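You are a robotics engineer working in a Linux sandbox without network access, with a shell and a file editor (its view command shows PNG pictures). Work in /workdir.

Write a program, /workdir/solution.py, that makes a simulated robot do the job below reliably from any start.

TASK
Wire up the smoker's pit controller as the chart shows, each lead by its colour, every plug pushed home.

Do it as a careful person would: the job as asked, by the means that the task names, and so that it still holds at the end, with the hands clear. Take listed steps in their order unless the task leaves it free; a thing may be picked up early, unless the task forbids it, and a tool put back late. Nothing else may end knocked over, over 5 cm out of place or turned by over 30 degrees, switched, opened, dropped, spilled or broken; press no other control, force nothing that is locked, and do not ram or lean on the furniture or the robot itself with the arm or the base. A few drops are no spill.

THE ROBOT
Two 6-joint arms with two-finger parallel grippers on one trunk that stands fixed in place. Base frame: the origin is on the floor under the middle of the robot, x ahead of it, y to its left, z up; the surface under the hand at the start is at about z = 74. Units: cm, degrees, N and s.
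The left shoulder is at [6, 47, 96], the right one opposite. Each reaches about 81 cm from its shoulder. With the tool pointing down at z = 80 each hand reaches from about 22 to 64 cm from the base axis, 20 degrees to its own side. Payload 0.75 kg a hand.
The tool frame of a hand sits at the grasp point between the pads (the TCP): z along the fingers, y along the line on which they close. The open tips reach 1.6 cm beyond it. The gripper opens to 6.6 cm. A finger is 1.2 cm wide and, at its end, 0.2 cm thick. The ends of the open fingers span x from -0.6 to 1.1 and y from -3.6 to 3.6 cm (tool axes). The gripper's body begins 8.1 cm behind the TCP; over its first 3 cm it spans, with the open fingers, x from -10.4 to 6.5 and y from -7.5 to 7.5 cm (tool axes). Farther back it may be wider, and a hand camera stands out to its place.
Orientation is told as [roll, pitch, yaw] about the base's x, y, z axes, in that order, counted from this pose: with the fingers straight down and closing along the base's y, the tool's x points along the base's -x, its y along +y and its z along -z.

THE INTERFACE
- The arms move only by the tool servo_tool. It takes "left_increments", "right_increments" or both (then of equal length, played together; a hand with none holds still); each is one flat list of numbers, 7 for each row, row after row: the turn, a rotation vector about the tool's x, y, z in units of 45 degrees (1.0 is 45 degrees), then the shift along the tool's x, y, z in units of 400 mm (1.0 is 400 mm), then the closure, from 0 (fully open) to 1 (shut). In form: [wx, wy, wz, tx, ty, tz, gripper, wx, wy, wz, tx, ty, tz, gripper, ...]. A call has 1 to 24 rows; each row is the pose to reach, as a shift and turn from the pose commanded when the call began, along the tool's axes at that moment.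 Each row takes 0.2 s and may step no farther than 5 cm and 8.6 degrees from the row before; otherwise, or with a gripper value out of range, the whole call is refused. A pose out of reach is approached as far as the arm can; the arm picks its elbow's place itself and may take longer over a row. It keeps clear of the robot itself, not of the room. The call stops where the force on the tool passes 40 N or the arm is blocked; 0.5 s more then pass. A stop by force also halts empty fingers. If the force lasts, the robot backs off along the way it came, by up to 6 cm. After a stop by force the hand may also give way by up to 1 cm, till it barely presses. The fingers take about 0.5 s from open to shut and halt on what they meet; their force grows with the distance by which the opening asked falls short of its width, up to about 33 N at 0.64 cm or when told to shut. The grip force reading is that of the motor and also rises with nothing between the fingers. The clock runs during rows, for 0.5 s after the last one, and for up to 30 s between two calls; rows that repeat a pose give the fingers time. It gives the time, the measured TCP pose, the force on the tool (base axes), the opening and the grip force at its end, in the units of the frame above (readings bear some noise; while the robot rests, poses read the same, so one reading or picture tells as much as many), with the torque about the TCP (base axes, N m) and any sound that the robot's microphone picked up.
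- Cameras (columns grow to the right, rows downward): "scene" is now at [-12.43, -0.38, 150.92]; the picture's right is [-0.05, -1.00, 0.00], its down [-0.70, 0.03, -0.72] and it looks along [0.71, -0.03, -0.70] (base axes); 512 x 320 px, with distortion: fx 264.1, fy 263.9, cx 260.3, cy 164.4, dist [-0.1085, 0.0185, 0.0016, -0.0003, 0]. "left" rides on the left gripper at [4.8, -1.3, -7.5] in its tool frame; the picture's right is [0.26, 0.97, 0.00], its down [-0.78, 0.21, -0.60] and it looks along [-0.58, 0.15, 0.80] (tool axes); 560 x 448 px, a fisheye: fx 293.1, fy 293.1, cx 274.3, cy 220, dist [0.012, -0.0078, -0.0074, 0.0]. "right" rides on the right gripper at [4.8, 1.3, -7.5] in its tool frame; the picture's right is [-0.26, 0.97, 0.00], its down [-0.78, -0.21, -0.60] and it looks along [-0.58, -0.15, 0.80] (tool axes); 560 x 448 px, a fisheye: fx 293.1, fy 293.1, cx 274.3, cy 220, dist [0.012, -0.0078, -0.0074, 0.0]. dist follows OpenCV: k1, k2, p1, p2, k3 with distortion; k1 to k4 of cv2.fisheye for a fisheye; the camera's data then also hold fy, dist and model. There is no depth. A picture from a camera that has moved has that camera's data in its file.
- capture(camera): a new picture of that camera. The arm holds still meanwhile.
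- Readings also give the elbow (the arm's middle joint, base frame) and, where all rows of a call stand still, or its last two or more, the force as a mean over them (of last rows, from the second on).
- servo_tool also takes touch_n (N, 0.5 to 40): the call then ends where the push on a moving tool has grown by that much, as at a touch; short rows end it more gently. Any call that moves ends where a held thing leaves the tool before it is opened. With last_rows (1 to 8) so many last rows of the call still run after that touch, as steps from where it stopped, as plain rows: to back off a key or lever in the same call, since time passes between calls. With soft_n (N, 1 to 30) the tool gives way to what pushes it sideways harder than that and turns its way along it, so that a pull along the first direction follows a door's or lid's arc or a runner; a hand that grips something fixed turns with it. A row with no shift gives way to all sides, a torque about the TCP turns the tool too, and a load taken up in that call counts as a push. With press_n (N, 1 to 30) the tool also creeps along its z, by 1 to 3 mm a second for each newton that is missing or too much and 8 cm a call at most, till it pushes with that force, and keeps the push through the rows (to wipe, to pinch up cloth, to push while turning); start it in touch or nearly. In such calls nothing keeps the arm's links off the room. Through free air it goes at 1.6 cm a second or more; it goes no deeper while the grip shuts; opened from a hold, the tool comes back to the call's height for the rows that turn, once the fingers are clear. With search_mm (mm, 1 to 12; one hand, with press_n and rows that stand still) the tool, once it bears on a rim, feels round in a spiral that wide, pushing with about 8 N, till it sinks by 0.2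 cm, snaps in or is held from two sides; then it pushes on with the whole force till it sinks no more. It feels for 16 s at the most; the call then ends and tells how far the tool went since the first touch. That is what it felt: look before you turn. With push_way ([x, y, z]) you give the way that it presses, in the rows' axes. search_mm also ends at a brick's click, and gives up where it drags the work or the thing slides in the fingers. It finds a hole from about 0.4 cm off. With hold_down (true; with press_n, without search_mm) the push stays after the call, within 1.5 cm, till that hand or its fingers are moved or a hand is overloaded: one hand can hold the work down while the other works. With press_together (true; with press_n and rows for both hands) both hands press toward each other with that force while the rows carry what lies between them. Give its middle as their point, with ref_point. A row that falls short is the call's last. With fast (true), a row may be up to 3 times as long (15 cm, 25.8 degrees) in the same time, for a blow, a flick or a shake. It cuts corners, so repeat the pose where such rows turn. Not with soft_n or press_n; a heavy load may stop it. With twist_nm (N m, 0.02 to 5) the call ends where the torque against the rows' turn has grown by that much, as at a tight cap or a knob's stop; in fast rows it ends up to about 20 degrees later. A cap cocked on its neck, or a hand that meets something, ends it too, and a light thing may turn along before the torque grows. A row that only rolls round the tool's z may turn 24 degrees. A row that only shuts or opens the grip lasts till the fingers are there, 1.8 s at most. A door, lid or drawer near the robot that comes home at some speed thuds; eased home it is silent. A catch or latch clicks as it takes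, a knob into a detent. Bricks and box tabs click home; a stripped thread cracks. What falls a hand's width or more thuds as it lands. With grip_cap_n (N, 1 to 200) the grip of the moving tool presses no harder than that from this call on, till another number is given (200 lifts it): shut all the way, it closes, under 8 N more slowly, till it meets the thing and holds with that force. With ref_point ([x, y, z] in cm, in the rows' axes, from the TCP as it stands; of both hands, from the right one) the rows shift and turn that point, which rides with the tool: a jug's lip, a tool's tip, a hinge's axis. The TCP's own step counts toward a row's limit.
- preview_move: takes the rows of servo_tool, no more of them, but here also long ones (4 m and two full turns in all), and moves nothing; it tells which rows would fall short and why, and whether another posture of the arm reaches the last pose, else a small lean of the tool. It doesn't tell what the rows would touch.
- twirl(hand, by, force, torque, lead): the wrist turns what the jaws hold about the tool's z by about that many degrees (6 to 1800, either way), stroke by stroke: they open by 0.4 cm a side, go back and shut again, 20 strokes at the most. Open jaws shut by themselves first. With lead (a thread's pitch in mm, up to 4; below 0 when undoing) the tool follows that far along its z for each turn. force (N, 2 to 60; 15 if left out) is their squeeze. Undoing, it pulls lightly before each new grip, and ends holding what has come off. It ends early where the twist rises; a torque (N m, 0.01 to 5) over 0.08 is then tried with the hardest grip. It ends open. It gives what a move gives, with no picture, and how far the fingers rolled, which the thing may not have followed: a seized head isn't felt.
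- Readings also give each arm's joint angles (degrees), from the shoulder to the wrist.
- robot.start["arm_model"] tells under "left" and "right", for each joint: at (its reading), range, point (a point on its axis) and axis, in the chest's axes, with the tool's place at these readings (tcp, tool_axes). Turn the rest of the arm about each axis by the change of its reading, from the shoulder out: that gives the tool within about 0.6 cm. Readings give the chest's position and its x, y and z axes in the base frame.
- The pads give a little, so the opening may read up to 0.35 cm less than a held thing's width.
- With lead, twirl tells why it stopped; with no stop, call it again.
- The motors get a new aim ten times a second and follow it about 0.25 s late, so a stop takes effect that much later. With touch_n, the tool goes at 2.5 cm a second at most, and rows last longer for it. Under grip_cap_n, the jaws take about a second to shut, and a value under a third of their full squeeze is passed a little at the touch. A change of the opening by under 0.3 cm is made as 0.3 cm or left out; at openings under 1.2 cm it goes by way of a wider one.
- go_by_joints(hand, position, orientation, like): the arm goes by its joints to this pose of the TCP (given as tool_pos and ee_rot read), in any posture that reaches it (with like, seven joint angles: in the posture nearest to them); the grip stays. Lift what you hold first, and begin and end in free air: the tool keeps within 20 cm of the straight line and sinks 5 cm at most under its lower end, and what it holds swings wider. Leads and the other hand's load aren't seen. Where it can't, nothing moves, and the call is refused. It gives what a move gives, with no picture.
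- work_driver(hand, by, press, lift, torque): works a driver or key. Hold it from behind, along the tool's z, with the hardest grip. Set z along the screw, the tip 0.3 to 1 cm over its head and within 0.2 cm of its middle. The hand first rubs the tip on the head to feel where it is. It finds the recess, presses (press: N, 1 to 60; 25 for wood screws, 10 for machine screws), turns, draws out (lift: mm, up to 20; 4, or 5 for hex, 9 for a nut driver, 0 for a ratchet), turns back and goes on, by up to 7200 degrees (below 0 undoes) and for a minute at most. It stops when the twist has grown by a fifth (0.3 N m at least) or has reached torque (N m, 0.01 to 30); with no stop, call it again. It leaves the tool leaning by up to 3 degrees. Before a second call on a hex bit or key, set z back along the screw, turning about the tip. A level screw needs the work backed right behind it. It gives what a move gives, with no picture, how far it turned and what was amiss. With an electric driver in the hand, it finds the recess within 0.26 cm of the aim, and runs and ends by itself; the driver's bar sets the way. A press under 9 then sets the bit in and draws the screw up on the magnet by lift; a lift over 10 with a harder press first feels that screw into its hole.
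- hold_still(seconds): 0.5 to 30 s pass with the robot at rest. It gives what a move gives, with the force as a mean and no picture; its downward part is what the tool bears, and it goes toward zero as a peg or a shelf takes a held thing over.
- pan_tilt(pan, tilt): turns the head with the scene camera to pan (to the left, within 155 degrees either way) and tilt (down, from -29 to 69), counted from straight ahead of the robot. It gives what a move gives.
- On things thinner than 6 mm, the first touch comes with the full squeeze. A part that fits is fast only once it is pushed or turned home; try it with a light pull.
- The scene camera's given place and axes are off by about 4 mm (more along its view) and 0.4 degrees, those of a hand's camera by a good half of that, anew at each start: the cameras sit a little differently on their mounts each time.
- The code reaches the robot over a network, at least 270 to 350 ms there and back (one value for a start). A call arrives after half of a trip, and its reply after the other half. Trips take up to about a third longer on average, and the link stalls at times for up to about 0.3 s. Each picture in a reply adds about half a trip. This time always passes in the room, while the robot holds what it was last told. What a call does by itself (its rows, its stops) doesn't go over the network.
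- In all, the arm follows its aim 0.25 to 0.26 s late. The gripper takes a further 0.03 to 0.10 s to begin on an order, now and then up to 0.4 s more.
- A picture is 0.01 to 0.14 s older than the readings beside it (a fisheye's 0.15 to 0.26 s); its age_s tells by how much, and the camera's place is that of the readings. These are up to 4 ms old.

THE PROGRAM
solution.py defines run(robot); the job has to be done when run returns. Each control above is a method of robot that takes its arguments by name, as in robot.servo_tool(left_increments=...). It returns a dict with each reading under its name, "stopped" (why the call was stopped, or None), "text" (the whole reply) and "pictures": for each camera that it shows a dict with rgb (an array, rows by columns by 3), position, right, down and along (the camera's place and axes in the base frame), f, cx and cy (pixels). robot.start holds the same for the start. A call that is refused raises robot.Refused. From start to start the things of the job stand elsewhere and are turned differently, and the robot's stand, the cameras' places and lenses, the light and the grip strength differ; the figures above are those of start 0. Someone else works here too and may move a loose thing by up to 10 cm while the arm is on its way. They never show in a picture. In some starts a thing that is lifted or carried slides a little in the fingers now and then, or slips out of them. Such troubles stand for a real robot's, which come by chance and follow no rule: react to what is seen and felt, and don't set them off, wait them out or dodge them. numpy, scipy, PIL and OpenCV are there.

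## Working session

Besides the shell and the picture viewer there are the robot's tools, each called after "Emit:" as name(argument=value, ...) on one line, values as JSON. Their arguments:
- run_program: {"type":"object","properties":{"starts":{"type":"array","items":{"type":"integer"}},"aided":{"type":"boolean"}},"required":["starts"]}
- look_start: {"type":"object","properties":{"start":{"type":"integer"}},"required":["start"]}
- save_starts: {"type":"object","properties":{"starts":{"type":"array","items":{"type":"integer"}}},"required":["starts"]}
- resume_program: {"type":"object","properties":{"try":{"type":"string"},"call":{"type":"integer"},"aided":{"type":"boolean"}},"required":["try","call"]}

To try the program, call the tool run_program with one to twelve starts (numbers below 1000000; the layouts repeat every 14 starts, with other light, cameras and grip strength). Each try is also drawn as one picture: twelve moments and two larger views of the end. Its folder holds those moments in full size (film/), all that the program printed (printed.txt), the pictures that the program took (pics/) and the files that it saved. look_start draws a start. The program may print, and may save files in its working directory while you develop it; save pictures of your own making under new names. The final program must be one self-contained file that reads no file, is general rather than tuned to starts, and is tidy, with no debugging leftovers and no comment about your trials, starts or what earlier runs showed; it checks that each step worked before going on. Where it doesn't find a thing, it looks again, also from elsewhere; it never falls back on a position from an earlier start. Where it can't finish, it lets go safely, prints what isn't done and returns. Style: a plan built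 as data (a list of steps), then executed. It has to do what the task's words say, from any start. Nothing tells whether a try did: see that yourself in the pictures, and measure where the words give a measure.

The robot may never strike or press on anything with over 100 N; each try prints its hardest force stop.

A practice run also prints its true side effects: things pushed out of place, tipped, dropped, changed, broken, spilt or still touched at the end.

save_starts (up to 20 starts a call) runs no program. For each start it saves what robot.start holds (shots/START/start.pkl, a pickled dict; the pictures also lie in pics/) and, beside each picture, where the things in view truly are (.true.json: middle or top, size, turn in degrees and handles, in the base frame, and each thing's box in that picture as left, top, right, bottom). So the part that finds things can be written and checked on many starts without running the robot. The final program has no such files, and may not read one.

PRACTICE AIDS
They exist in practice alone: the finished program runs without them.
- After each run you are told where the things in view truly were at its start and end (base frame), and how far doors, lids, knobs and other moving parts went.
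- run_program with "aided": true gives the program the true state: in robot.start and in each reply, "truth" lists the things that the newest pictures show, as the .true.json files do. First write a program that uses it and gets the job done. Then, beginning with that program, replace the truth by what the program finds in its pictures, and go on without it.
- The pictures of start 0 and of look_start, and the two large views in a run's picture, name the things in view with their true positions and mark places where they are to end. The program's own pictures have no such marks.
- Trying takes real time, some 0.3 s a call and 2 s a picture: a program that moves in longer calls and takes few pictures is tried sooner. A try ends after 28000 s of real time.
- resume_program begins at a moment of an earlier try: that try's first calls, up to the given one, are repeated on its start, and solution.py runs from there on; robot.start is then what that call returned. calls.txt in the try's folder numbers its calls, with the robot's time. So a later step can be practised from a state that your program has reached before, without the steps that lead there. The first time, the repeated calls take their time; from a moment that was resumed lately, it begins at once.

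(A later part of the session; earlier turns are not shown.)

```bash
cd /workdir && cat src/60_job.py
```

```text
# ---------------------------------------------------------------- the job

WIRING = [(colour, socket) for socket in SOCKET_Y for colour in CHART if socket in CHART[colour]]
STATIONS = (36, 20, 7, -7, -20, -36)
MAP_XS, MAP_YS = np.arange(TABLE_EDGE, -0.6, 0.25), np.arange(-62, 62, 0.25)
MAP_CELLS = np.dstack(np.broadcast_arrays(MAP_XS[:, None], MAP_YS, TABLE))
# Where a plug's tip is aimed, one try after the other: towards the arm's own side, and upwards.
AIMS = [(0.08, 0.02), (0.16, 0.04), (0.08, 0.14), (0, 0), (0.08, -0.12)]
# The pushes in N, each with the depth that the tip must have reached for it.
PUSHES = [(8, -1), (14, 0.12), (19, 0.3), (24, 0.4), (29, 0.4), (36, 0.4)]
# How far a plug may be seen to stand out: if it is pressed no more, if it counts as home, if it counts as held.
FLUSH_GAP, HOME_GAP, HELD_GAP = 0.14, 0.22, 0.55
LEAD_REACH = 37     # how far a plug may be taken from the boot of its lead's other plug
TRAIL = pose([-6, 0, 3])     # from where a plug is brought to a spot on the table


def widened(cells, margin):
    """The cells of the table's map that lie within `margin` of these."""
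    return cv2.dilate(cells.astype(np.uint8), np.ones((2 * round(margin / 0.25) + 1,) * 2, np.uint8)) > 0


def middle_y(colour):
    return np.mean([SOCKET_Y[name] for name in CHART[colour]])


class Job:
    def __init__(self, robot):
        self.robot = robot
        self.hands = {name: Hand(robot, name) for name in ("left", "right")}
        self.parked, self.ready = set(), []
        self.board = None
        self.leads = {colour: np.zeros((len(MAP_XS), len(MAP_YS)), bool) for colour in CHART}
        self.served = {}     # for a socket, the hand that last brought a plug up to it, and its grip
        self.seated = {}     # for a socket whose plug has snapped in, how far that plug was last seen to stand out

    @property
    def free_hands(self):
        return [hand for hand in self.ready if hand.held is None]

    @property
    def amiss(self):
        return [(colour, socket) for colour, socket in WIRING if self.seated.get(socket, np.inf) > HOME_GAP]

    # getting about

    def travel(self, hand, *goals):
        """Takes a hand to the poses given by way of free air, with the other arm out of the way."""
        for other in self.hands.values():
            if other is not hand and other.held is None:
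                self.park(other)
        self.parked.discard(hand)
        detour = [aloft(hand.tool), aloft(goals[0])] if np.abs(difference(hand.tool, goals[0])).max() > 8 else []
        hand.move(*detour, *goals)

    def park(self, hand):
        if hand not in self.parked:
            hand.move(aloft(hand.tool), hand.from_base([30, 46 * hand.side, 96]), speed=4)
            self.parked.add(hand)

    def anchors(self, colour):
        """Where the lead's cord leaves those of its plugs that are home."""
        return [np.array([-PLUGGED_LENGTH, SOCKET_Y[name], 0]) for name in CHART[colour] if name in self.seated]

    @property
    def loops(self):
        """The leads with both plugs home."""
        return [colour for colour in CHART if len(self.anchors(colour)) == 2]

    def overhead(self, hand, tool):
        """The tool's pose raised as far as the arm and the lead allow, so that the cord does not sweep the table."""
        for height in (16, 13, 10, 7, 5):
            place = np.r_[tool[:2, 3], height]
            for anchor in self.anchors(hand.errand.colour):
                way = place[:2] - anchor[:2]
                place[:2] = anchor[:2] + way * min(1, np.sqrt(LEAD_REACH ** 2 - height ** 2) / np.linalg.norm(way))
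            lifted = aloft(pose(place, tool[:3, :3]))
            if hand.ease(lifted) > 0.1:
                break
        return lifted

    def bring(self, hand, behind, goal):
        """Carries a plug high over the other leads, and comes down behind the goal so that the cord trails."""
        hand.move(self.overhead(hand, hand.tool), self.overhead(hand, behind), behind, speed=2)
        hand.move(goal, speed=1.5)

    # finding things

    def find_the_board(self):
        for hand in self.hands.values():
            hand.move(hand.from_base([30, 46 * hand.side, 96]), speed=4)
            self.parked.add(hand)
        for pan, down in ((0, 50), (0, 42), (10, 56), (-10, 46)):
            self.robot.pan_tilt(pan=pan, tilt=down)
            self.board = find_board(View(self.robot.capture(camera="scene")["pictures"]["scene"]))
            if self.board is not None:
                return
        raise Trouble("the board was not found")

    def calibrate(self, name):
        """Learns how the camera sits on the hand, and how far the arm's readings are off."""
        if self.board is None:
            raise Trouble(f"the {name} hand has no board to go by")
        hand = self.hands[name]
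        hand.begin(self.board)
        for x, y, pitch in ((32, 36, 25), (34, 22, 25), (36, 44, 20)):
            self.travel(hand, hand.from_base([x, y * hand.side, 90], pitch=pitch))
            if hand.find_mount():
                break
        for x, y, z in ((33, 12, 98), (35, 20, 94), (36, 6, 93), (32, 26, 97)):
            hand.begin(self.board)
            self.travel(hand, hand.from_base([x, y * hand.side, z]))
            view = hand.look(search=True)
            if view.located and all(self.look_at_board(hand, *spot) for spot in ((10, 10, 30), (16, -15, 20), (26, 0, 25))):
                for y in (36, 20, 7):
                    self.survey(hand, y * hand.side)
                self.ready.append(hand)
                return
        raise Trouble(f"the {name} hand does not make out the board")

    @staticmethod
    def look_at_board(hand, y, yaw, pitch):
        hand.move(pose([-13, y * hand.side, 6], tool_axes(pitch=-pitch, yaw=yaw * hand.side)))
        return hand.look().located or hand.look(search=True).located

    def survey(self, hand, y):
        """Looks down on the table from one station and notes where the leads lie."""
        hand.closure = 0
        self.travel(hand, hand.from_base([32, y, 98]))
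        view = hand.look()
        for colour, cells in self.leads.items():
            lead, shown = top_view(view, view.colours[colour], MAP_XS, MAP_YS, TABLE + 0.25)
            shown &= np.abs(MAP_YS - view.camera[1, 3]) < 30
            cells[shown] = lead[shown] > 0.4
        self.leads["black"] &= ~widened(self.leads["blue"], 0.5)     # Blue blurred into the table looks black.
        return view

    def likely_y(self, colour):
        columns = np.nonzero(self.leads[colour])[1]
        return np.median(MAP_YS[columns]) if len(columns) else middle_y(colour)

    def stations(self, colour):
        """The stations with the free hands that serve them, the one nearest to the lead first."""
        likely = self.likely_y(colour) + self.board[1]
        return [(hand, y) for y in sorted(STATIONS, key=lambda y: abs(y - likely))
                for hand in self.free_hands if y * hand.side > 0]

    def contact(self, colour, other, margin):
        """The area, in square cm, with which a lead lies within `margin` of another."""
        return np.sum(self.leads[colour] & widened(self.leads[other], margin)) * 0.25 ** 2

    def locate(self, colour, socket, mistaken):
        """The loose plug that suits this socket: the left plug for the left socket, so that the lead is not twisted."""
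        free, found = [name for name in CHART[colour] if name not in self.seated], []
        for station in self.stations(colour):
            found = distinct(found + [(score, plug) for score, plug in find_plugs(self.survey(*station), colour)
                                      if score > CLEAR_SCORE or all(distance(plug, other) > 2 for other in mistaken)])
            if sum(score > CLEAR_SCORE for score, _ in found) >= len(free):
                break
        if not found:
            raise Trouble(f"no loose {colour} plug is to be seen")
        outer = max if socket == max(free, key=SOCKET_Y.get) else min
        return outer((plug for _, plug in found[:len(free)]), key=lambda plug: plug[1, 3])

    def examine(self, hand, colour, plug, tool):
        """Measures a plug from two places over it, with the fingers shut. Gives None if there is none."""
        hand.closure = 1
        above = tool @ HOVER
        self.travel(hand, max((raised(above @ pose([0, y, 0]), 1) for y in (5 * hand.side, -5 * hand.side)),
                              key=lambda aside: ease_at(hand, aside, self.seated)))
        side_view = hand.look()
        hand.move(above, speed=1.5)
        views = [hand.look(), side_view]
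        for views in (views, views[::-1]):
            near = [other for _, other in find_plugs(views[0], colour, 0.75) if distance(other, plug) < 6]
            if near:
                return squared(colour, measure_plug(views, colour, min(near, key=lambda other: distance(other, plug))))
        return None

    # choosing how to take a plug

    def ease_of_picking(self, hand, tool):
        return min(ease_at(hand, tool, self.seated), hand.ease(tool @ HOVER))

    def best_way(self, ways, plug, favoured=None):
        """Of the ways into a socket, the best one that can also pick this plug up, rated for both. Or None."""
        rated = []
        for ease, hand, pitch in ways:
            pick = self.ease_of_picking(hand, plug @ grip_pose(pitch))
            if pick > 0:
                rated.append(Way(min(pick, 0.6) + min(ease, 0.6) + 0.1 * (pick + ease) + 0.5 * (hand is favoured), hand, pitch))
        return max(rated, key=lambda way: way.ease, default=None)

    def free_spot(self, hand, colour, plug, grip, ways):
        """A place to lay the plug, clear of the other leads, from where it can be taken into its socket."""
        far = np.hypot(MAP_XS[:, None] - plug[0, 3], MAP_YS - plug[1, 3]) > 9
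        others = np.any([cells & (far | (name != colour)) for name, cells in self.leads.items()], 0)
        room = cv2.distanceTransform((~others).astype(np.uint8), cv2.DIST_L2, 3) * 0.25
        rows, columns = np.nonzero(self.leads[colour] & far)
        rest = np.array([MAP_XS[rows].mean(), MAP_YS[columns].mean()]) if len(rows) > 20 else plug[:2, 3]
        spots = []
        for x, y, yaw in itertools.product(np.arange(-22, -8, 1.5), np.arange(-40, 40.1, 1.5), (-40, -20, 0, 20, 40)):
            spot = lying(x, y, yaw)
            if distance(spot, plug) > 4 and all(np.linalg.norm(spot[:3, 3] - end) < LEAD_REACH - 3 for end in self.anchors(colour)):
                cells = (carry(spot, np.outer(np.arange(-4, 4), [1, 0, 0]))[:, :2] - [MAP_XS[0], MAP_YS[0]]) / 0.25
                clear = min((room[tuple(cells.astype(int).T)] + [1.5, 1, 0, 0, 0, 0, 0, 0]).min(), 3)
                bend = abs(wrapped(np.degrees(np.arctan2(y - rest[1], x - rest[0])) - yaw))
                spots.append((clear + 0.08 * min(-x, 16) - 0.03 * distance(spot, plug) - 0.012 * bend, spot))
        best = (-np.inf, None)
        for worth, spot in sorted(spots, key=lambda pair: -pair[0]):
            if worth + 2.8 < best[0]:
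                break
            if ease_at(hand, spot @ grip, self.seated) > 0 and ease_at(hand, spot @ TRAIL @ grip) > 0:
                way = self.best_way(ways, spot)
                if way and worth + 2 * way.ease > best[0]:
                    best = (worth + 2 * way.ease, spot)
        return best[1]

    def choose(self, colour, plug, ways, failures, favoured=None):
        """The hand, the tool's pose and the hold for taking up a plug, and the spot to lay it if it lies awkwardly."""
        holds = holds_on(colour)
        way = None if failures else self.best_way(ways, plug, favoured)
        if way:
            return way.hand, plug @ grip_pose(way.pitch), holds[0], None
        for index in range(failures, failures + len(holds)):
            hold, options = holds[index % len(holds)], []
            for hand, pitch, turn in itertools.product(self.free_hands, range(2, 43, 4), (0, 180)):
                tool = levelled(plug @ pose([hold.along, 0, 0])) @ grip_pose(pitch, turn, hold.height)
                ease = self.ease_of_picking(hand, tool)
                if ease > 0:
                    options.append((min(ease, 0.7) + 0.5 * (hand is favoured) - 0.01 * abs(pitch - 26) - turn / 180, hand, tool))
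            for _, hand, tool in sorted(options, key=lambda option: -option[0])[:12]:
                spot = self.free_spot(hand, colour, plug, inverse(laid_flat(plug)) @ tool, ways)
                if spot is not None:
                    return hand, tool, hold, spot
        raise Trouble(f"the {colour} plug is out of reach")

    # handling a plug

    def pick(self, hand, colour, plug, tool, hold):
        """Grips a plug from above. The fingers open only just over it, so as to part other cords."""
        rear = 1.5 * abs(plug[2, 0])
        if np.abs(difference(hand.tool, tool @ HOVER)).max() > 8:
            self.travel(hand, tool @ HOVER)
        hand.move(raised(tool, 3.2 + rear), raised(tool, 2.4 + rear), speed=1)
        seen, fit = fit_plug([hand.look()], colour, plug, [0.3, 0.3, 0.05, 1, 1, 5], (9, 6, 4, 2))
        if fit.share > 0.3:
            plug, tool = seen, seen @ inverse(plug) @ tool
        meant, tool = inverse(tool) @ plug, over_table(tool)
        hand.creep(raised(tool, 1.7 + rear), raised(tool, 1.15 + rear))
        hand.set_fingers(hold.thickness + 1.1)
        hand.creep(*(raised(tool, height) for height in np.arange(0, 1 + rear, 0.55)[::-1]))
        for _ in range(3):
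            if 0.1 < hand.tool[2, 3] - tool[2, 3] < 0.55:
                hand.creep(tool)
        held = meant @ motion(difference(meant, inverse(hand.tool) @ plug) * [1, 0, 1, 0, 1, 0])
        hand.set_fingers(0)
        if hand.stopped or hand.opening < 0.35 * hold.thickness:
            raise Trouble(f"the fingers missed the {colour} plug")
        hand.held = hand.gripped = held

    def crossed(self, plug):
        """Whether a plugged lead lies across the cord just behind this plug."""
        x, y, _ = np.moveaxis(carry(inverse(levelled(plug)), MAP_CELLS), -1, 0)
        behind = (x > -10) & (x < -1) & (np.abs(y) < 0.7 - 0.3 * x)
        return any(np.sum(self.leads[other] & behind) > 6 for other in self.loops)

    def lift(self, hand, plug):
        """Lifts the plug off the table. If another lead may ride on its cord, it is tipped up for that to slide off."""
        def worth(tool):
            return -tilt(tool @ hand.held) - 0.2 * np.abs(hand.posture(tool) - hand.joints).max() + tool[0, 3]

        hand.move(pose(angles(yaw=heading(plug)) @ [-1.5, 0, 4]) @ hand.tool, speed=1.5)
        if not self.crossed(plug):
            return
        steep = [pose([x, plug[1, 3], 7], angles(0, -up, heading(plug) + turn)) @ inverse(hand.held)
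                 for x in (-9, -12) for up in (55, 45, 35) for turn in range(-60, 61, 15)]
        steep = [tool for tool in steep if min(hand.ease(tool), hand.ease(raised(tool, 6))) > 0.15]
        for tool in sorted(steep, key=worth, reverse=True):
< truncated lines 281-289 >
...f"the fingers have no firm hold on the {colour} plug")

    def watch_plug(self, hand):
        """Looks how the plug sits in the fingers, in which it may have slid or turned."""
        view, colour, expected = hand.look(), hand.errand.colour, hand.tool @ hand.gripped
        self.check_grip(hand, colour)
        near_finger = finger_mask(view, hand.mount, hand.opening, (-hand.side,), 1)
        plug, fit = fit_plug([view], colour, expected, [0.2, 0.05, 0.12, 0.5, 2, 0.7], (9, 6, 4, 2), near_finger)
        score = fit.score + 15
        for pitch in (0, -35, -70, 30):
            other, fit = fit_plug([view], colour, expected @ pose(axes=angles(pitch=pitch)), [0.6, 0.05, 0.4, 0.5, 10, 0.7],
                                  (20, 14, 9, 6, 4, 2), near_finger)
            if fit.score > score:
                plug, score = other, fit.score
        hand.held = inverse(hand.tool) @ plug
        if (distance(plug, expected) > 0.6 or abs(difference(expected, plug)[4]) > 16
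                or ease_of_plugging(hand, colour, hand.errand.socket, inverse(hand.held), slack=0.4) < -0.5):
            raise Trouble(f"the {colour} plug has slid in the fingers")

    def lay_down(self, hand, spot, grip):
        """Lays the plug in the hand on a spot. One that stands on its narrow side is tipped over."""
        colour = hand.errand.colour
        rolls = (45, -45) if BODY_HEIGHT - 0.25 < hand.opening < BODY_WIDTH[colour] - 0.25 else (0,)
        tool = max((clear_of_table(colour, spot @ pose(axes=angles(roll)) @ grip, hand.held) for roll in rolls), key=hand.ease)
        self.bring(hand, spot @ TRAIL @ grip, raised(tool, 1.2))
        hand.creep(raised(tool, 0.2))
        self.let_go(hand)

    @staticmethod
    def let_go(hand):
        hand.set_fingers(max(hand.opening + 1.2, 2.4))
        hand.held = None
        hand.move(hand.tool @ pose([0, 0, -5]), speed=1.5)

    def put_away(self, hand):
        """Lays the plug down nearby after a mishap. One that is deep in its socket is left there."""
        colour, socket = hand.errand
        if hand.opening < 0.15 or self.entered(hand):
            self.let_go(hand)
            return
        if self.depth(hand) > -1.5:
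            self.withdraw(hand)
        self.leads[colour][:] = False
        grip, here = inverse(hand.gripped), laid_flat(hand.tool @ hand.gripped)
        spot = self.free_spot(hand, colour, here, grip, ways_into(self.ready, colour, socket))
        self.lay_down(hand, lying(-12, here[1, 3], heading(here)) if spot is None else spot, grip)

    def fetch(self, colour, socket):
        """Takes up the plug for a socket, and gives the hand. A plug that lies awkwardly is first laid elsewhere."""
        ways, plug, mistaken, failures = ways_into(self.free_hands, colour, socket), None, [], 0
        if not ways:
            raise Trouble(f"{socket} is out of reach")
        for _ in range(10):
            expected = self.locate(colour, socket, mistaken) if plug is None else plug
            examiner, tool, _, _ = self.choose(colour, expected, ways, failures)
            plug = self.examine(examiner, colour, expected, tool)
            if plug is None:
                mistaken.append(expected)
                continue
            hand, tool, hold, spot = self.choose(colour, plug, ways, failures, examiner)
            if hand is not examiner:
                continue
            hand.errand = Errand(colour, socket)
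            try:
                self.pick(hand, colour, plug, tool, hold)
                if spot is None:
                    self.check_grip(hand, colour)
                self.lift(hand, plug)
                if spot is None:
                    return hand
                self.lay_down(hand, spot, inverse(laid_flat(plug)) @ tool)
                plug, failures = spot, 0
            except Trouble as trouble:
                print(f"{trouble}; trying again")
                if hand.held is not None and distance(hand.tool, tool) > 2:
                    hand.move(raised(tool, 3), raised(tool, 0.3), speed=1.5)
                self.let_go(hand)
                plug, failures = None, failures + 1
        raise Trouble(f"the {colour} plug could not be picked up")

    # plugging in

    @staticmethod
    def depth(hand):
        """How far the tip of the plug in the hand has gone into its socket."""
        return carry(hand.tool @ hand.held, tip_of(hand.errand.colour))[0]

    def entered(self, hand):
        return self.depth(hand) > PIN_LENGTH[hand.errand.colour] - 0.4

    def withdraw(self, hand):
        hand.move(pose([-1.5 - self.depth(hand), 0, 0]) @ hand.tool, speed=0.6)

    def push(self, hand, pushes):
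        """Pushes the plug harder and harder, wiggling it a little, unless it is heard to snap in."""
        middle, last, hand.heard_snap = hand.held[:3, 3], 0, False
        sway = [(5 * np.sin(turn), 5 * np.cos(turn)) for turn in np.radians(np.arange(0, 360, 45))]
        for push, least_depth in pushes:
            if hand.heard_snap or self.depth(hand) < least_depth:
                break
            ramp = [(force, 0, 0) for force in np.linspace(last, push, 4)[1:]]
            hand.lean(middle, ramp + [(push, *side) for side in sway] + [(push, 0, 0)] * 2)
            last = 0 if hand.stopped else push
        hand.lean(middle, [(0.5 * last, 0, 0)] + [(-2, 0, 0)] * 3)

    def snap_in(self, hand):
        """Pushes the plug into its socket. If it snaps in, lets go and tells so."""
        self.push(hand, PUSHES)
        if not hand.heard_snap:
            return False
        self.seated[hand.errand.socket] = 0
        self.let_go(hand)
        return True

    def insert(self, hand):
        """Brings the plug up to the socket in small steps and pushes it home. After a miss it aims a little aside."""
        def tool(gap):
            return before_socket(colour, socket, gap, (outwards * hand.side, upwards)) @ inverse(hand.held)

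        colour, socket = hand.errand
        for outwards, upwards in AIMS:
            hand.move(tool(3.2), speed=1.5)
            for gaps in ((2.5,), (1.8, 1.25)):
                hand.creep(*map(tool, gaps))
                self.watch_plug(hand)
            self.served[socket] = hand, grip_pose(round(np.degrees(np.arcsin(hand.gripped[2, 0]))))
            hand.creep(*map(tool, (0.9, 0.6, 0.35, 0.12, -0.25)))
            if self.snap_in(hand):
                return
            self.watch_plug(hand)
            if self.entered(hand):
                raise Trouble(f"the {colour} plug sticks in {socket}")
            self.withdraw(hand)
        raise Trouble(f"the {colour} plug does not find its way into {socket}")

    def tow(self, hand, away):
        """Draws the lead in the hand far out to that hand's side, keeping `away` from the board."""
        x, grip = max(-away, PLATFORM_FRONT + 14 - self.board[0]), inverse(hand.held)
        hand.move(self.overhead(hand, hand.tool), speed=2)
        hand.move(*(pose([x, y * hand.side, 14], angles(yaw=30 * hand.side)) @ grip for y in (26, 50)), speed=1.3)

    def deliver(self, hand):
        """Plugs in the plug in the hand. Its lead is first drawn out from any plugged one that it could pull on."""
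        colour, socket = hand.errand
        if not self.anchors(colour) and any((middle_y(colour) - middle_y(other)) * hand.side > 25
                                            and self.contact(colour, other, 1.25) > 0.2 for other in self.loops):
            self.tow(hand, 20)
        self.bring(hand, *(before_socket(colour, socket, away, (0, up)) @ inverse(hand.held) for away, up in ((11, 2), (4.5, 1))))
        self.insert(hand)

    def gap_at(self, colour, socket):
        """How far a plug of this colour stands out of the socket, or None if none is seen there."""
        if socket not in self.served:
            return None
        home, (hand, grip) = in_socket(colour, socket), self.served[socket]
        hand.closure = 1 - (BODY_WIDTH[colour] + 1.2) / FULL_OPENING
        for shift in ([0, 0, -5], [0, 2 * hand.side, -8], [0, -2 * hand.side, -8]):
            self.travel(hand, home @ grip @ pose(shift))
            view = hand.look()
            plug, fit = max((fit_plug([view], colour, pose([-out, 0, 0]) @ home, spread, (9, 6, 4, 2)) for out, spread in
                             ((0, [0.4, 0.03, 0.03, 10, 1, 1]), (0.8, [0.4, 0.05, 0.06, 10, 2, 2]))),
                            key=lambda result: len(result[1].matched))
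            if view.located and fit.share > (0.3 if colour == "black" else 0.4) and fit.expected > 15:
                return home[0, 3] - plug[0, 3]
        return None

    def inspect(self, colour, socket):
        """Looks whether a plug that has snapped in is still held in its socket. Gives the gap of any plug there."""
        gap = self.gap_at(colour, socket)
        if self.seated.pop(socket, None) is not None and gap is not None and gap < HELD_GAP:
            self.seated[socket] = gap
        return gap

    def take_hold(self, colour, socket, gap):
        """Grips the plug that has just been seen to stand out of a socket by `gap`, and gives the hand."""
        hand, grip = self.served[socket]
        tool = pose([-max(gap, 0), 0, 0]) @ in_socket(colour, socket) @ grip
        hand.move(tool @ pose([0, 0, -4]), speed=1.5)
        hand.creep(*(tool @ pose([0, 0, -back]) for back in (3, 2, 1.2, 0.5, 0, 0)))
        hand.set_fingers(0)
        hand.held = hand.gripped = inverse(grip)
        hand.errand = Errand(colour, socket)
        if hand.opening < BODY_WIDTH[colour] - 0.4:
            raise Trouble(f"the fingers missed the {colour} plug in {socket}")
        return hand

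    def plug_in(self, colour, socket):
        """Sees to it that a plug of this colour has snapped into the socket."""
        for tries_left in range(5, -1, -1):
            gap = self.inspect(colour, socket)
            if socket in self.seated:
                return
            if not tries_left:
                raise Trouble(f"the {colour} lead could not be plugged into {socket}")
            if gap is None:
                self.attempt(Job.deliver, self.fetch(colour, socket))
            else:
                self.attempt(Job.press_in, self.take_hold(colour, socket, gap))

    def press_in(self, hand):
        """Pushes in a plug that stands loose in its socket. If it sticks, it is pulled out, to be picked up anew."""
        if not self.snap_in(hand):
            self.withdraw(hand)
            raise Trouble(f"the {hand.errand.colour} plug does not snap into {hand.errand.socket}")

    def press_home(self, colour, socket):
        """Presses a plug that has snapped in until it is seen flush. Tugs on its cord may have drawn it out a little."""
        self.inspect(colour, socket)
        for count in range(4, len(PUSHES) + 1):
            if socket in self.seated:
                hand = self.take_hold(colour, socket, self.seated[socket])
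                self.push(hand, PUSHES[1:count])
                self.let_go(hand)
                self.inspect(colour, socket)
            if self.seated.get(socket, 0) < FLUSH_GAP:
                return

    def lay_out(self, colour, socket):
        """Lifts a lead clear by the plug that is home in `socket`, so that its loose end comes down in the open."""
        gap = self.inspect(colour, socket)
        if socket in self.seated:
            hand = self.take_hold(colour, socket, gap)
            del self.seated[socket]
            self.withdraw(hand)
            high = max((pose([-14, y, 43]) @ inverse(hand.held) for y in range(-40, 41, 4)),
                       key=lambda tool: min(hand.ease(tool), hand.ease(raised(tool, -27)), 0.4) - 0.01 * abs(tool[1, 3] - middle_y(colour)))
            hand.move(pose([-8, 0, 2]) @ hand.tool, raised(high, -27), high, speed=1.5)
            self.deliver(hand)

    def connect(self, colour, socket):
        """Plugs in one end of a lead. If that fails, the lead is laid out afresh by its other end for another try."""
        if not self.attempt(Job.plug_in, colour, socket):
            for other_end in (self.seated.keys() & CHART[colour]) - {socket}:
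                if self.attempt(Job.lay_out, colour, other_end):
                    self.attempt(Job.plug_in, colour, socket)

    # the steps of the plan

    def part(self, left_lead, right_lead):
        """Pulls two leads apart by their outer plugs if they are twisted together, and plugs those in."""
        if len(self.ready) == 2 and self.contact(left_lead, right_lead, 0.75) > 4:
            for colour, outer in ((left_lead, max), (right_lead, min)):
                hand = self.fetch(colour, outer(CHART[colour], key=SOCKET_Y.get))
                hand.move(pose([0, 10 * hand.side, 2]) @ hand.tool, speed=1.5)
            for hand in self.ready:
                self.tow(hand, 16)
            for hand in self.ready:
                self.deliver(hand)

    def wire(self, colour):
        """Plugs in both ends of a lead, first the one that has farther to go."""
        if not self.ready:
            raise Trouble(f"no hand is ready for the {colour} lead")
        if not self.anchors(colour):
            self.survey(*self.stations(colour)[0])
        for socket in sorted(CHART[colour], key=lambda name: (name not in self.seated, -abs(SOCKET_Y[name] - self.likely_y(colour)))):
            self.connect(colour, socket)

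    def check_wiring(self):
        """Presses all plugs home, looks at them again and mends what is amiss, until nothing is."""
        for rounds_left in range(4, -1, -1):
            for step, (colour, socket) in itertools.product((Job.press_home, Job.inspect), WIRING):
                self.attempt(step, colour, socket)
            if not self.amiss or not rounds_left or not self.ready:
                return
            for colour, socket in self.amiss:
                self.connect(colour, socket)

    def rest(self):
        for hand in self.hands.values():
            self.park(hand)

    def attempt(self, step, *details):
        """Runs a step and tells whether it worked. If not, the hands are left empty."""
        try:
            step(self, *details)
            return True
        except (Trouble, self.robot.Refused) as trouble:
            print(trouble)
        for hand, release in itertools.product(self.hands.values(), (self.put_away, self.let_go)):
            if hand.held is not None:
                with contextlib.suppress(Trouble, self.robot.Refused):
                    release(hand)
        return False


PLAN = [
    (Job.find_the_board,),
    (Job.calibrate, "left"),
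    (Job.calibrate, "right"),
    (Job.part, "red", "blue"),
    (Job.wire, "blue"),
    (Job.wire, "red"),
    (Job.wire, "green"),
    (Job.wire, "yellow"),
    (Job.wire, "black"),
    (Job.check_wiring,),
    (Job.rest,),
]


def run(robot):
    job = Job(robot)
    for step, *details in PLAN:
        job.attempt(step, *details)
    for colour, socket in job.amiss:
        print(f"Not done: no {colour} plug is home in {socket}")
```

```bash
cd /workdir && sed -n 275,295p src/60_job.py && cat src/40_hand.py
```

```text
        if not self.crossed(plug):
            return
        steep = [pose([x, plug[1, 3], 7], angles(0, -up, heading(plug) + turn)) @ inverse(hand.held)
                 for x in (-9, -12) for up in (55, 45, 35) for turn in range(-60, 61, 15)]
        steep = [tool for tool in steep if min(hand.ease(tool), hand.ease(raised(tool, 6))) > 0.15]
        for tool in sorted(steep, key=worth, reverse=True):
            if not any(collides(passed, slack=-1.5) for passed in hand.way_to(tool)):
                hand.move(tool, speed=1.5)
                hand.move(raised(tool, 6), speed=1)
                return

    @staticmethod
    def check_grip(hand, colour):
        if not -0.25 < hand.opening - BODY_WIDTH[colour] < -0.03 or carry(inverse(hand.gripped), FINGER_HEEL)[2] > 0:
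            raise Trouble(f"the fingers have no firm hold on the {colour} plug")

    def watch_plug(self, hand):
        """Looks how the plug sits in the fingers, in which it may have slid or turned."""
        view, colour, expected = hand.look(), hand.errand.colour, hand.tool @ hand.gripped
        self.check_grip(hand, colour)
        near_finger = finger_mask(view, hand.mount, hand.opening, (-hand.side,), 1)

# ---------------------------------------------------------------- the arms

JOINTS = [0, 1, 3, 4, 5, 6]
STIFFNESS = np.array([3.1, 4.0, 7.0, 1.6, 2.5, 1.0])     # N m for a degree between command and joint
FULL_OPENING = 6.6
# Outermost points of the gripper in the tool's frame, with room to spare.
GRIPPER = np.array([[x, y, -7.7] for x in (-10.8, -8, -5.5, -3) for y in (-2.5, 2.5)]
                   + [[x, y, -7.7] for x in (-3, 3) for y in (-7.9, -5, 5, 7.9)]
                   + [[6.9, y, -6.9] for y in (-3, 3)]
                   + [[-0.4 + 0.355 * (z - 1.6), y, z] for y in (-1.6, 1.6) for z in (1.3, -0.5, -2, -3.5, -5, -6.5)])
PLATFORM_FRONT, PLATFORM_TOP = 19, 86     # in the base frame


class Chain:
    """The kinematics of one arm, in the base frame."""

    def __init__(self, start, name):
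        model = start["arm_model"][name]
        chest = pose(start["chest position"], squared_up(np.array(start["chest axes"], float).T))
        self.rest, self.ranges = np.array(model["at"])[JOINTS], np.array(model["range"])[JOINTS]
        self.mirror = np.array([1, 1, 1, 1, 1, 1] if name == "left" else [-1, 1, 1, -1, 1, -1])
        self.points = carry(chest, model["point"])[JOINTS]
        self.axes = unit(np.array(model["axis"])[JOINTS] @ chest[:3, :3].T)
        self.tool = chest @ pose(model["tcp"], squared_up(np.array(model["tool_axes"]).T))
        self.shoulder = self.points[1]
        self.wrist = carry(inverse(self.tool), self.points[4])
        self.lengths = np.linalg.norm(self.points[[2, 4]] - self.points[[1, 2]], axis=1)
        self.zero = (self.mirror * self.rest)[:3] - self.arm_angles(self.points[4])

    def links(self, joints):
        moved = [np.eye(4)]
        for axis, point, turn in zip(self.axes, self.points, joints - self.rest):
            spin = rotation(axis * turn)
            moved.append(moved[-1] @ pose(point - spin @ point, spin))
        return moved

    def forward(self, joints):
        return self.links(joints)[-1] @ self.tool

    def jacobian(self, joints):
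        links = self.links(joints)
        tool = links[-1] @ self.tool
        axes = np.array([link[:3, :3] @ axis for link, axis in zip(links, self.axes)])
        points = np.array([carry(link, point) for link, point in zip(links, self.points)])
        return tool, np.vstack([np.radians(np.cross(axes, tool[:3, 3] - points)).T, axes.T])

    def solve(self, goal, joints):
        joints = np.array(joints, float)
        for _ in range(30):
            tool, jacobian = self.jacobian(joints)
            error = shortfall(goal, tool)
            if np.abs(error).max() < 1e-3:
                break
            step = np.linalg.solve(jacobian.T @ jacobian + 1e-4 * np.eye(6), jacobian.T @ error)
            joints += step * min(1, 15 / np.abs(step).max())
        return joints

    def reach(self, place, joints):
        """Turns the first three joints until the TCP is at this place."""
        joints = np.array(joints, float)
        for _ in range(6):
            tool, jacobian = self.jacobian(joints)
            slopes = jacobian[:3, :3]
            joints[:3] += np.linalg.solve(slopes.T @ slopes + 1e-3 * np.eye(3), slopes.T @ (place - tool[:3, 3]))
        return joints

    def line(self, first, last, shares):
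        """Postures between two others, with the TCP on a straight line and the wrist's joints turning evenly."""
        a, b = self.forward(first)[:3, 3], self.forward(last)[:3, 3]
        return [self.reach(a + share * (b - a), first + share * (last - first)) for share in shares]

    def arm_angles(self, wrist):
        """The arm's bearing to the right, the upper arm's lean and the elbow's bend, for a place of the wrist."""
        way, (upper, lower) = wrist - self.shoulder, self.lengths
        span = min(np.linalg.norm(way), upper + lower - 1e-6)
        lean = np.arctan2(np.hypot(*way[:2]), way[2]) - np.arccos((span ** 2 + upper ** 2 - lower ** 2) / (2 * span * upper))
        bend = np.arccos((span ** 2 - upper ** 2 - lower ** 2) / (2 * upper * lower))
        return np.degrees([-np.arctan2(way[1], way[0]), lean, bend])

    def posture(self, tool):
        """The joint angles for a tool pose, with the wrist bent the usual way."""
        arm = self.arm_angles(carry(tool, self.wrist))
        frame = angles(pitch=arm[1] + arm[2] - 90, yaw=-arm[0])
        (xz, yz, zz), (xx, xy) = tool[:3, 2] @ frame, frame[:, 0] @ tool[:3, :2]
        wrist = np.degrees([np.arctan2(-yz, -zz), np.arccos(np.clip(xz, -1, 1)), np.arctan2(-xy, -xx)])
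        return self.mirror * np.r_[arm + self.zero, wrist]

    def stretch(self, tool):
        """How far the wrist is from the shoulder."""
        return np.linalg.norm(carry(tool, self.wrist) - self.shoulder)


class Hand:
    """An arm with its gripper and camera. All poses that it takes and gives are true poses in the board frame.

    Every picture of the board refines `state`: the board's place and yaw, and the offsets of the joint readings.
    """

    def __init__(self, robot, name):
        self.robot, self.name, self.side = robot, name, 1 if name == "left" else -1
        self.chain = Chain(robot.start, name)
        self.joints, self.closure, self.heard_snap = self.chain.rest, 0.0, False
        self.gripped = self.held = None     # a plug's pose in the tool's frame: as it was gripped, and as last seen
        self.errand = None
        self.read(robot.start)
        self.start_from_reading()
        self.given_mount = inverse(self.reading) @ View(robot.start["pictures"][name]).given
        self.mount = self.given_mount
        self.begin(np.zeros(4))

    def begin(self, board):
        """Starts afresh from a rough place and yaw of the board."""
        self.state, self.seen_at = np.r_[board, np.zeros(6)], self.joints
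        self.doubt = np.diag(np.square([0.7, 0.7, 0.3, 1.0, 1.5, 1.5, 1.5, 3.0, 3.0, 3.0]))

    def read(self, reply):
        self.stopped = reply.get("stopped")
        self.heard_snap |= "snap" in str(reply.get("heard"))
        self.reading = pose(reply[self.name + "_tool_pos"], tool_axes(*reply[self.name + "_ee_rot"]))
        self.joints = self.chain.solve(self.reading, np.array(reply[self.name + "_joint angles"])[JOINTS])
        self.opening = reply[self.name + "_opening"]

    @staticmethod
    def board_of(state):
        return pose(state[:3], angles(yaw=state[3]))

    def tool_of(self, state):
        return inverse(self.board_of(state)) @ self.chain.forward(self.joints + state[4:])

    @property
    def tool(self):
        return self.tool_of(self.state)

    @property
    def camera(self):
        return self.tool @ self.mount

    def placed(self, tool):
        """A pose of the board frame in the base frame."""
        return self.board_of(self.state) @ tool

    def from_base(self, place, **turn):
        """The tool's pose at a place in the base frame."""
        return inverse(self.board_of(self.state)) @ pose(place, tool_axes(**turn))

    def ease(self, tool):
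        """1 for a pose that the arm takes easily, below 0 for one out of reach, awkward or on the robot's platform."""
        tool = self.placed(tool)
        stretch = self.chain.stretch(tool)
        joints = self.chain.posture(tool)
        lean_left = self.chain.ranges[1, 1] - (joints[1] - self.state[5])
        roll, bend, spin = np.abs(joints[3:])
        x, _, z = carry(tool, GRIPPER).T
        return min(1, (59.2 - stretch) / 3, (stretch - 20) / 3, (lean_left - 2) / 3, (bend - 7) / 10, (120 - bend) / 10,
                   (130 - roll) / 30, (165 - spin) / 20, np.maximum(x - PLATFORM_FRONT, z - PLATFORM_TOP).min())

    # moving

    def start_from_reading(self):
        """The joints are meant to be at `aim`. The pose commanded, `order`, leads them by `slack` and `trim`."""
        self.order, self.aim, self.slack, self.trim = self.reading, self.joints, np.zeros(6), np.zeros(6)

    def order_for(self, joints):
        tool = self.chain.forward(joints + self.slack)
        return pose(tool[:3, 3] + self.trim[:3], rotation(self.trim[3:]) @ tool[:3, :3])

    def send(self, orders):
        """Plays commanded poses, one a row, or more rows where a step is too long for one."""
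        path = []
        for last, order in zip([self.order] + orders, orders):
            step = difference(last, order)
            count = 1 + int(max(np.linalg.norm(step[:3]) / 4.8, np.linalg.norm(step[3:]) / 8))
            path += [last @ motion(step * (index + 1) / count) for index in range(count)]
        part, rest = path[:24], path[24:]
        steps = [difference(self.order, order) for order in part]
        rows = [np.r_[step[3:] / 45, step[:3] / 40, self.closure] for step in steps]
        reply = self.robot.servo_tool(**{self.name + "_increments": np.ravel(rows).tolist()})
        self.read(reply)
        self.order = part[-1]
        if self.stopped:
            self.start_from_reading()
            return
        if "out of reach" in reply["text"]:
            self.command_outright()
        if rest:
            self.send(rest)

    def command_outright(self):
        """Commands a pose close by in absolute terms. After one out of reach, rows would start from an unknown pose."""
        joints = np.clip(self.joints, *(self.chain.ranges + [2, -2]).T)
        tool, self.order = self.chain.forward(joints), self.reading
        turn = Rotation.from_matrix(tool[:3, :3] @ tool_axes()).as_euler("xyz", degrees=True)
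        self.read(self.robot.go_by_joints(hand=self.name, position=tool[:3, 3].tolist(), orientation=turn.tolist(),
                                          like=np.insert(joints, 2, 0).tolist()))
        self.order = tool

    def follow(self, path):
        """Goes through postures, one a row, leading the big joints by the band within which friction holds them."""
        orders = []
        for joints in path:
            play = np.array([0.15, 0.021 * self.chain.stretch(self.chain.forward(joints)), 0.45, 0, 0, 0])
            share = np.clip(np.abs(joints - self.aim) / 0.06 - 0.3, 0, 1)
            self.slack, self.aim = self.slack + share * (np.sign(joints - self.aim) * play - self.slack), joints
            orders.append(self.order_for(joints))
        self.send(orders + orders[-1:] * 2)
        if self.stopped:
            raise Trouble(f"the {self.name} arm was stopped: {self.stopped}")
        self.trim = np.clip(self.trim + 0.6 * shortfall(self.chain.forward(self.aim), self.reading), -2, 2)

    def posture(self, tool):
        """The true joint angles for a tool pose."""
        return self.chain.solve(self.placed(tool), self.chain.posture(self.placed(tool)))

    def way_to(self, goal):
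        """Some of the tool's poses on the way that `move` takes to the goal."""
        postures = self.chain.line(self.joints + self.state[4:], self.posture(goal), np.linspace(0.2, 1, 7))
        return [inverse(self.board_of(self.state)) @ self.chain.forward(joints) for joints in postures]

    def move(self, *goals, speed=3.0):
        """Goes on straight lines through the tool poses given, at up to `speed` cm a row."""
        path, here = [], self.aim + self.state[4:]
        for goal in goals:
            there = self.posture(goal)
            tools = [self.chain.forward(joints) for joints in self.chain.line(here, there, np.linspace(0, 1, 7))]
            steps = np.array([difference(a, b) for a, b in zip(tools, tools[1:])])
            count = 1 + int(max(6 * np.linalg.norm(steps[:, :3], axis=1).max() / speed,
                                6 * np.linalg.norm(steps[:, 3:], axis=1).max() / 5.5, np.abs(there - here).max() / 10))
            shares = np.arange(1, count + 1) / count
            if goal is goals[-1] and count > 1:
                shares = np.r_[shares[:-1], 1 - 0.3 / count, 1]
            path += self.chain.line(here, there, shares)
            here = there
        self.follow([joints - self.state[4:] for joints in path])

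    def creep(self, *goals):
        """Goes slowly from pose to pose, and learns at each by how much the arm trails."""
        for goal in goals:
            self.move(goal, speed=0.6)

    def lean(self, point, forces):
        """Bears on what the tool touches at `point`, with one force for each row."""
        jacobian = self.chain.jacobian(self.joints)[1]
        lever = self.reading[:3, :3] @ point
        metres = (np.degrees(jacobian[:3]).T + np.cross(jacobian[3:].T, lever)) / 100
        turns = np.array(forces) @ angles(yaw=self.state[3]).T @ metres.T / STIFFNESS
        self.send([self.order_for(self.joints + turn) for turn in turns])
        self.aim = self.joints

    def set_fingers(self, opening):
        self.closure = 1 - opening / FULL_OPENING
        self.send([self.order] * 3)

    # looking

    def picture(self):
        view = View(self.robot.capture(camera=self.name)["pictures"][self.name])
        self.reading = view.given @ inverse(self.given_mount)
        self.joints = self.chain.solve(self.reading, self.joints)
        view.hidden = finger_mask(view, self.mount, self.opening, (1, -1), 2)
        return view

    def fit_board(self, view, channels, reaches, start=None):
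        sight = Sight(view, channels, lambda seen: BOARD_OUTLINE,
                      lambda change: inverse(self.tool_of(self.state + change) @ self.mount), None)
        return Fit([sight], self.doubt, reaches, start)

    def guesses(self, view, channels):
        """Changes of the state for which the plates of the board come to lie on white patches."""
        camera = self.camera
        size = view.focal[0] * PLATE / np.linalg.norm(SOCKETS - camera[:3, 3], axis=1).min()
        white = cv2.GaussianBlur(channels[0], (0, 0), 0.5 * size) - cv2.GaussianBlur(channels[0], (0, 0), 1.3 * size)
        plates = carry(inverse(camera), SOCKETS)
        turns = np.mgrid[-13:13.1:0.65, -13:13.1:0.65, -14:14.1:2].reshape(3, -1).T
        uv = view.pixels(plates @ Rotation.from_rotvec(turns, degrees=True).as_matrix())
        scores = (ndimage.map_coordinates(white, [uv[..., 1], uv[..., 0]], order=1) * view.shows(uv)).sum(1)
        slopes = np.column_stack([difference(camera, self.tool_of(self.state + 0.01 * e) @ self.mount) / 0.01
                                  for e in np.eye(10)])
        gain = self.doubt @ slopes.T @ np.linalg.inv(slopes @ self.doubt @ slopes.T + 0.01 * np.eye(6))
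        for _ in range(8):
            best = turns[np.argmax(scores)]
            scores[(np.abs(turns - best) < [2, 2, 5]).all(1)] = -np.inf
            yield gain @ np.r_[0, 0, 0, best]

    def look(self, search=False):
        """Takes a picture and refines the state by it. `view.located` tells whether the board was made out."""
        view = self.picture()
        drift = min(0.25, 0.04 + 0.02 * np.abs(self.joints - self.seen_at).max())
        self.doubt = self.doubt + np.diag(np.square([0.01, 0.01, 0.01, 0.01] + [0.5 * drift] * 3 + [drift] * 3))
        self.seen_at = self.joints
        channels = board_channels(view)
        if search:
            fit = max((self.fit_board(view, channels, (14, 9, 6, 4, 2), start) for start in self.guesses(view, channels)),
                      key=lambda fit: np.sum(fit.matched[:, 9] < 2) + 0.3 * len(fit.matched))
        else:
            fit = self.fit_board(view, channels, (7, 4, 2))
            if fit.share < 0.6:
                wider = self.fit_board(view, channels, (14, 9, 6, 4, 2))
                fit = wider if len(wider.matched) > 1.25 * len(fit.matched) + 5 else fit
        view.located = len(fit.matched) >= 25 and fit.share > (0.55 if search else 0.35)
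        if view.located:
            self.state, self.doubt = self.state + fit.values, fit.covariance
        view.camera = self.camera
        return view

    def find_mount(self):
        """Finds from the edges of the open fingers how the camera sits on the gripper."""
        view = self.picture()
        view.hidden[:] = 0
        warmth = view.rgb[..., 0] - 0.55 * view.rgb[..., 2]
        channels = (warmth / np.median(warmth[40:130, 150:410]) / 0.3)[None]
        rows = finger_outline(self.opening)
        sight = Sight(view, channels, lambda seen: rows, lambda six: inverse(self.given_mount) @ motion(six), None)
        fits = [Fit([sight], np.diag(np.square([0.2, 0.2, 0.2, 0.15, 0.15, 0.15])), (12, 8, 5, 3, 2), [x, y, 0, 0, 0, 0])
                for x, y in ((0, 0), (0.3, 0), (-0.3, 0), (0, 0.25), (0, -0.25))]
        fit = max(fits, key=lambda fit: fit.share)
        if fit.share > 0.6:
            self.mount = inverse(motion(fit.values)) @ self.given_mount
        return fit.share > 0.6
```

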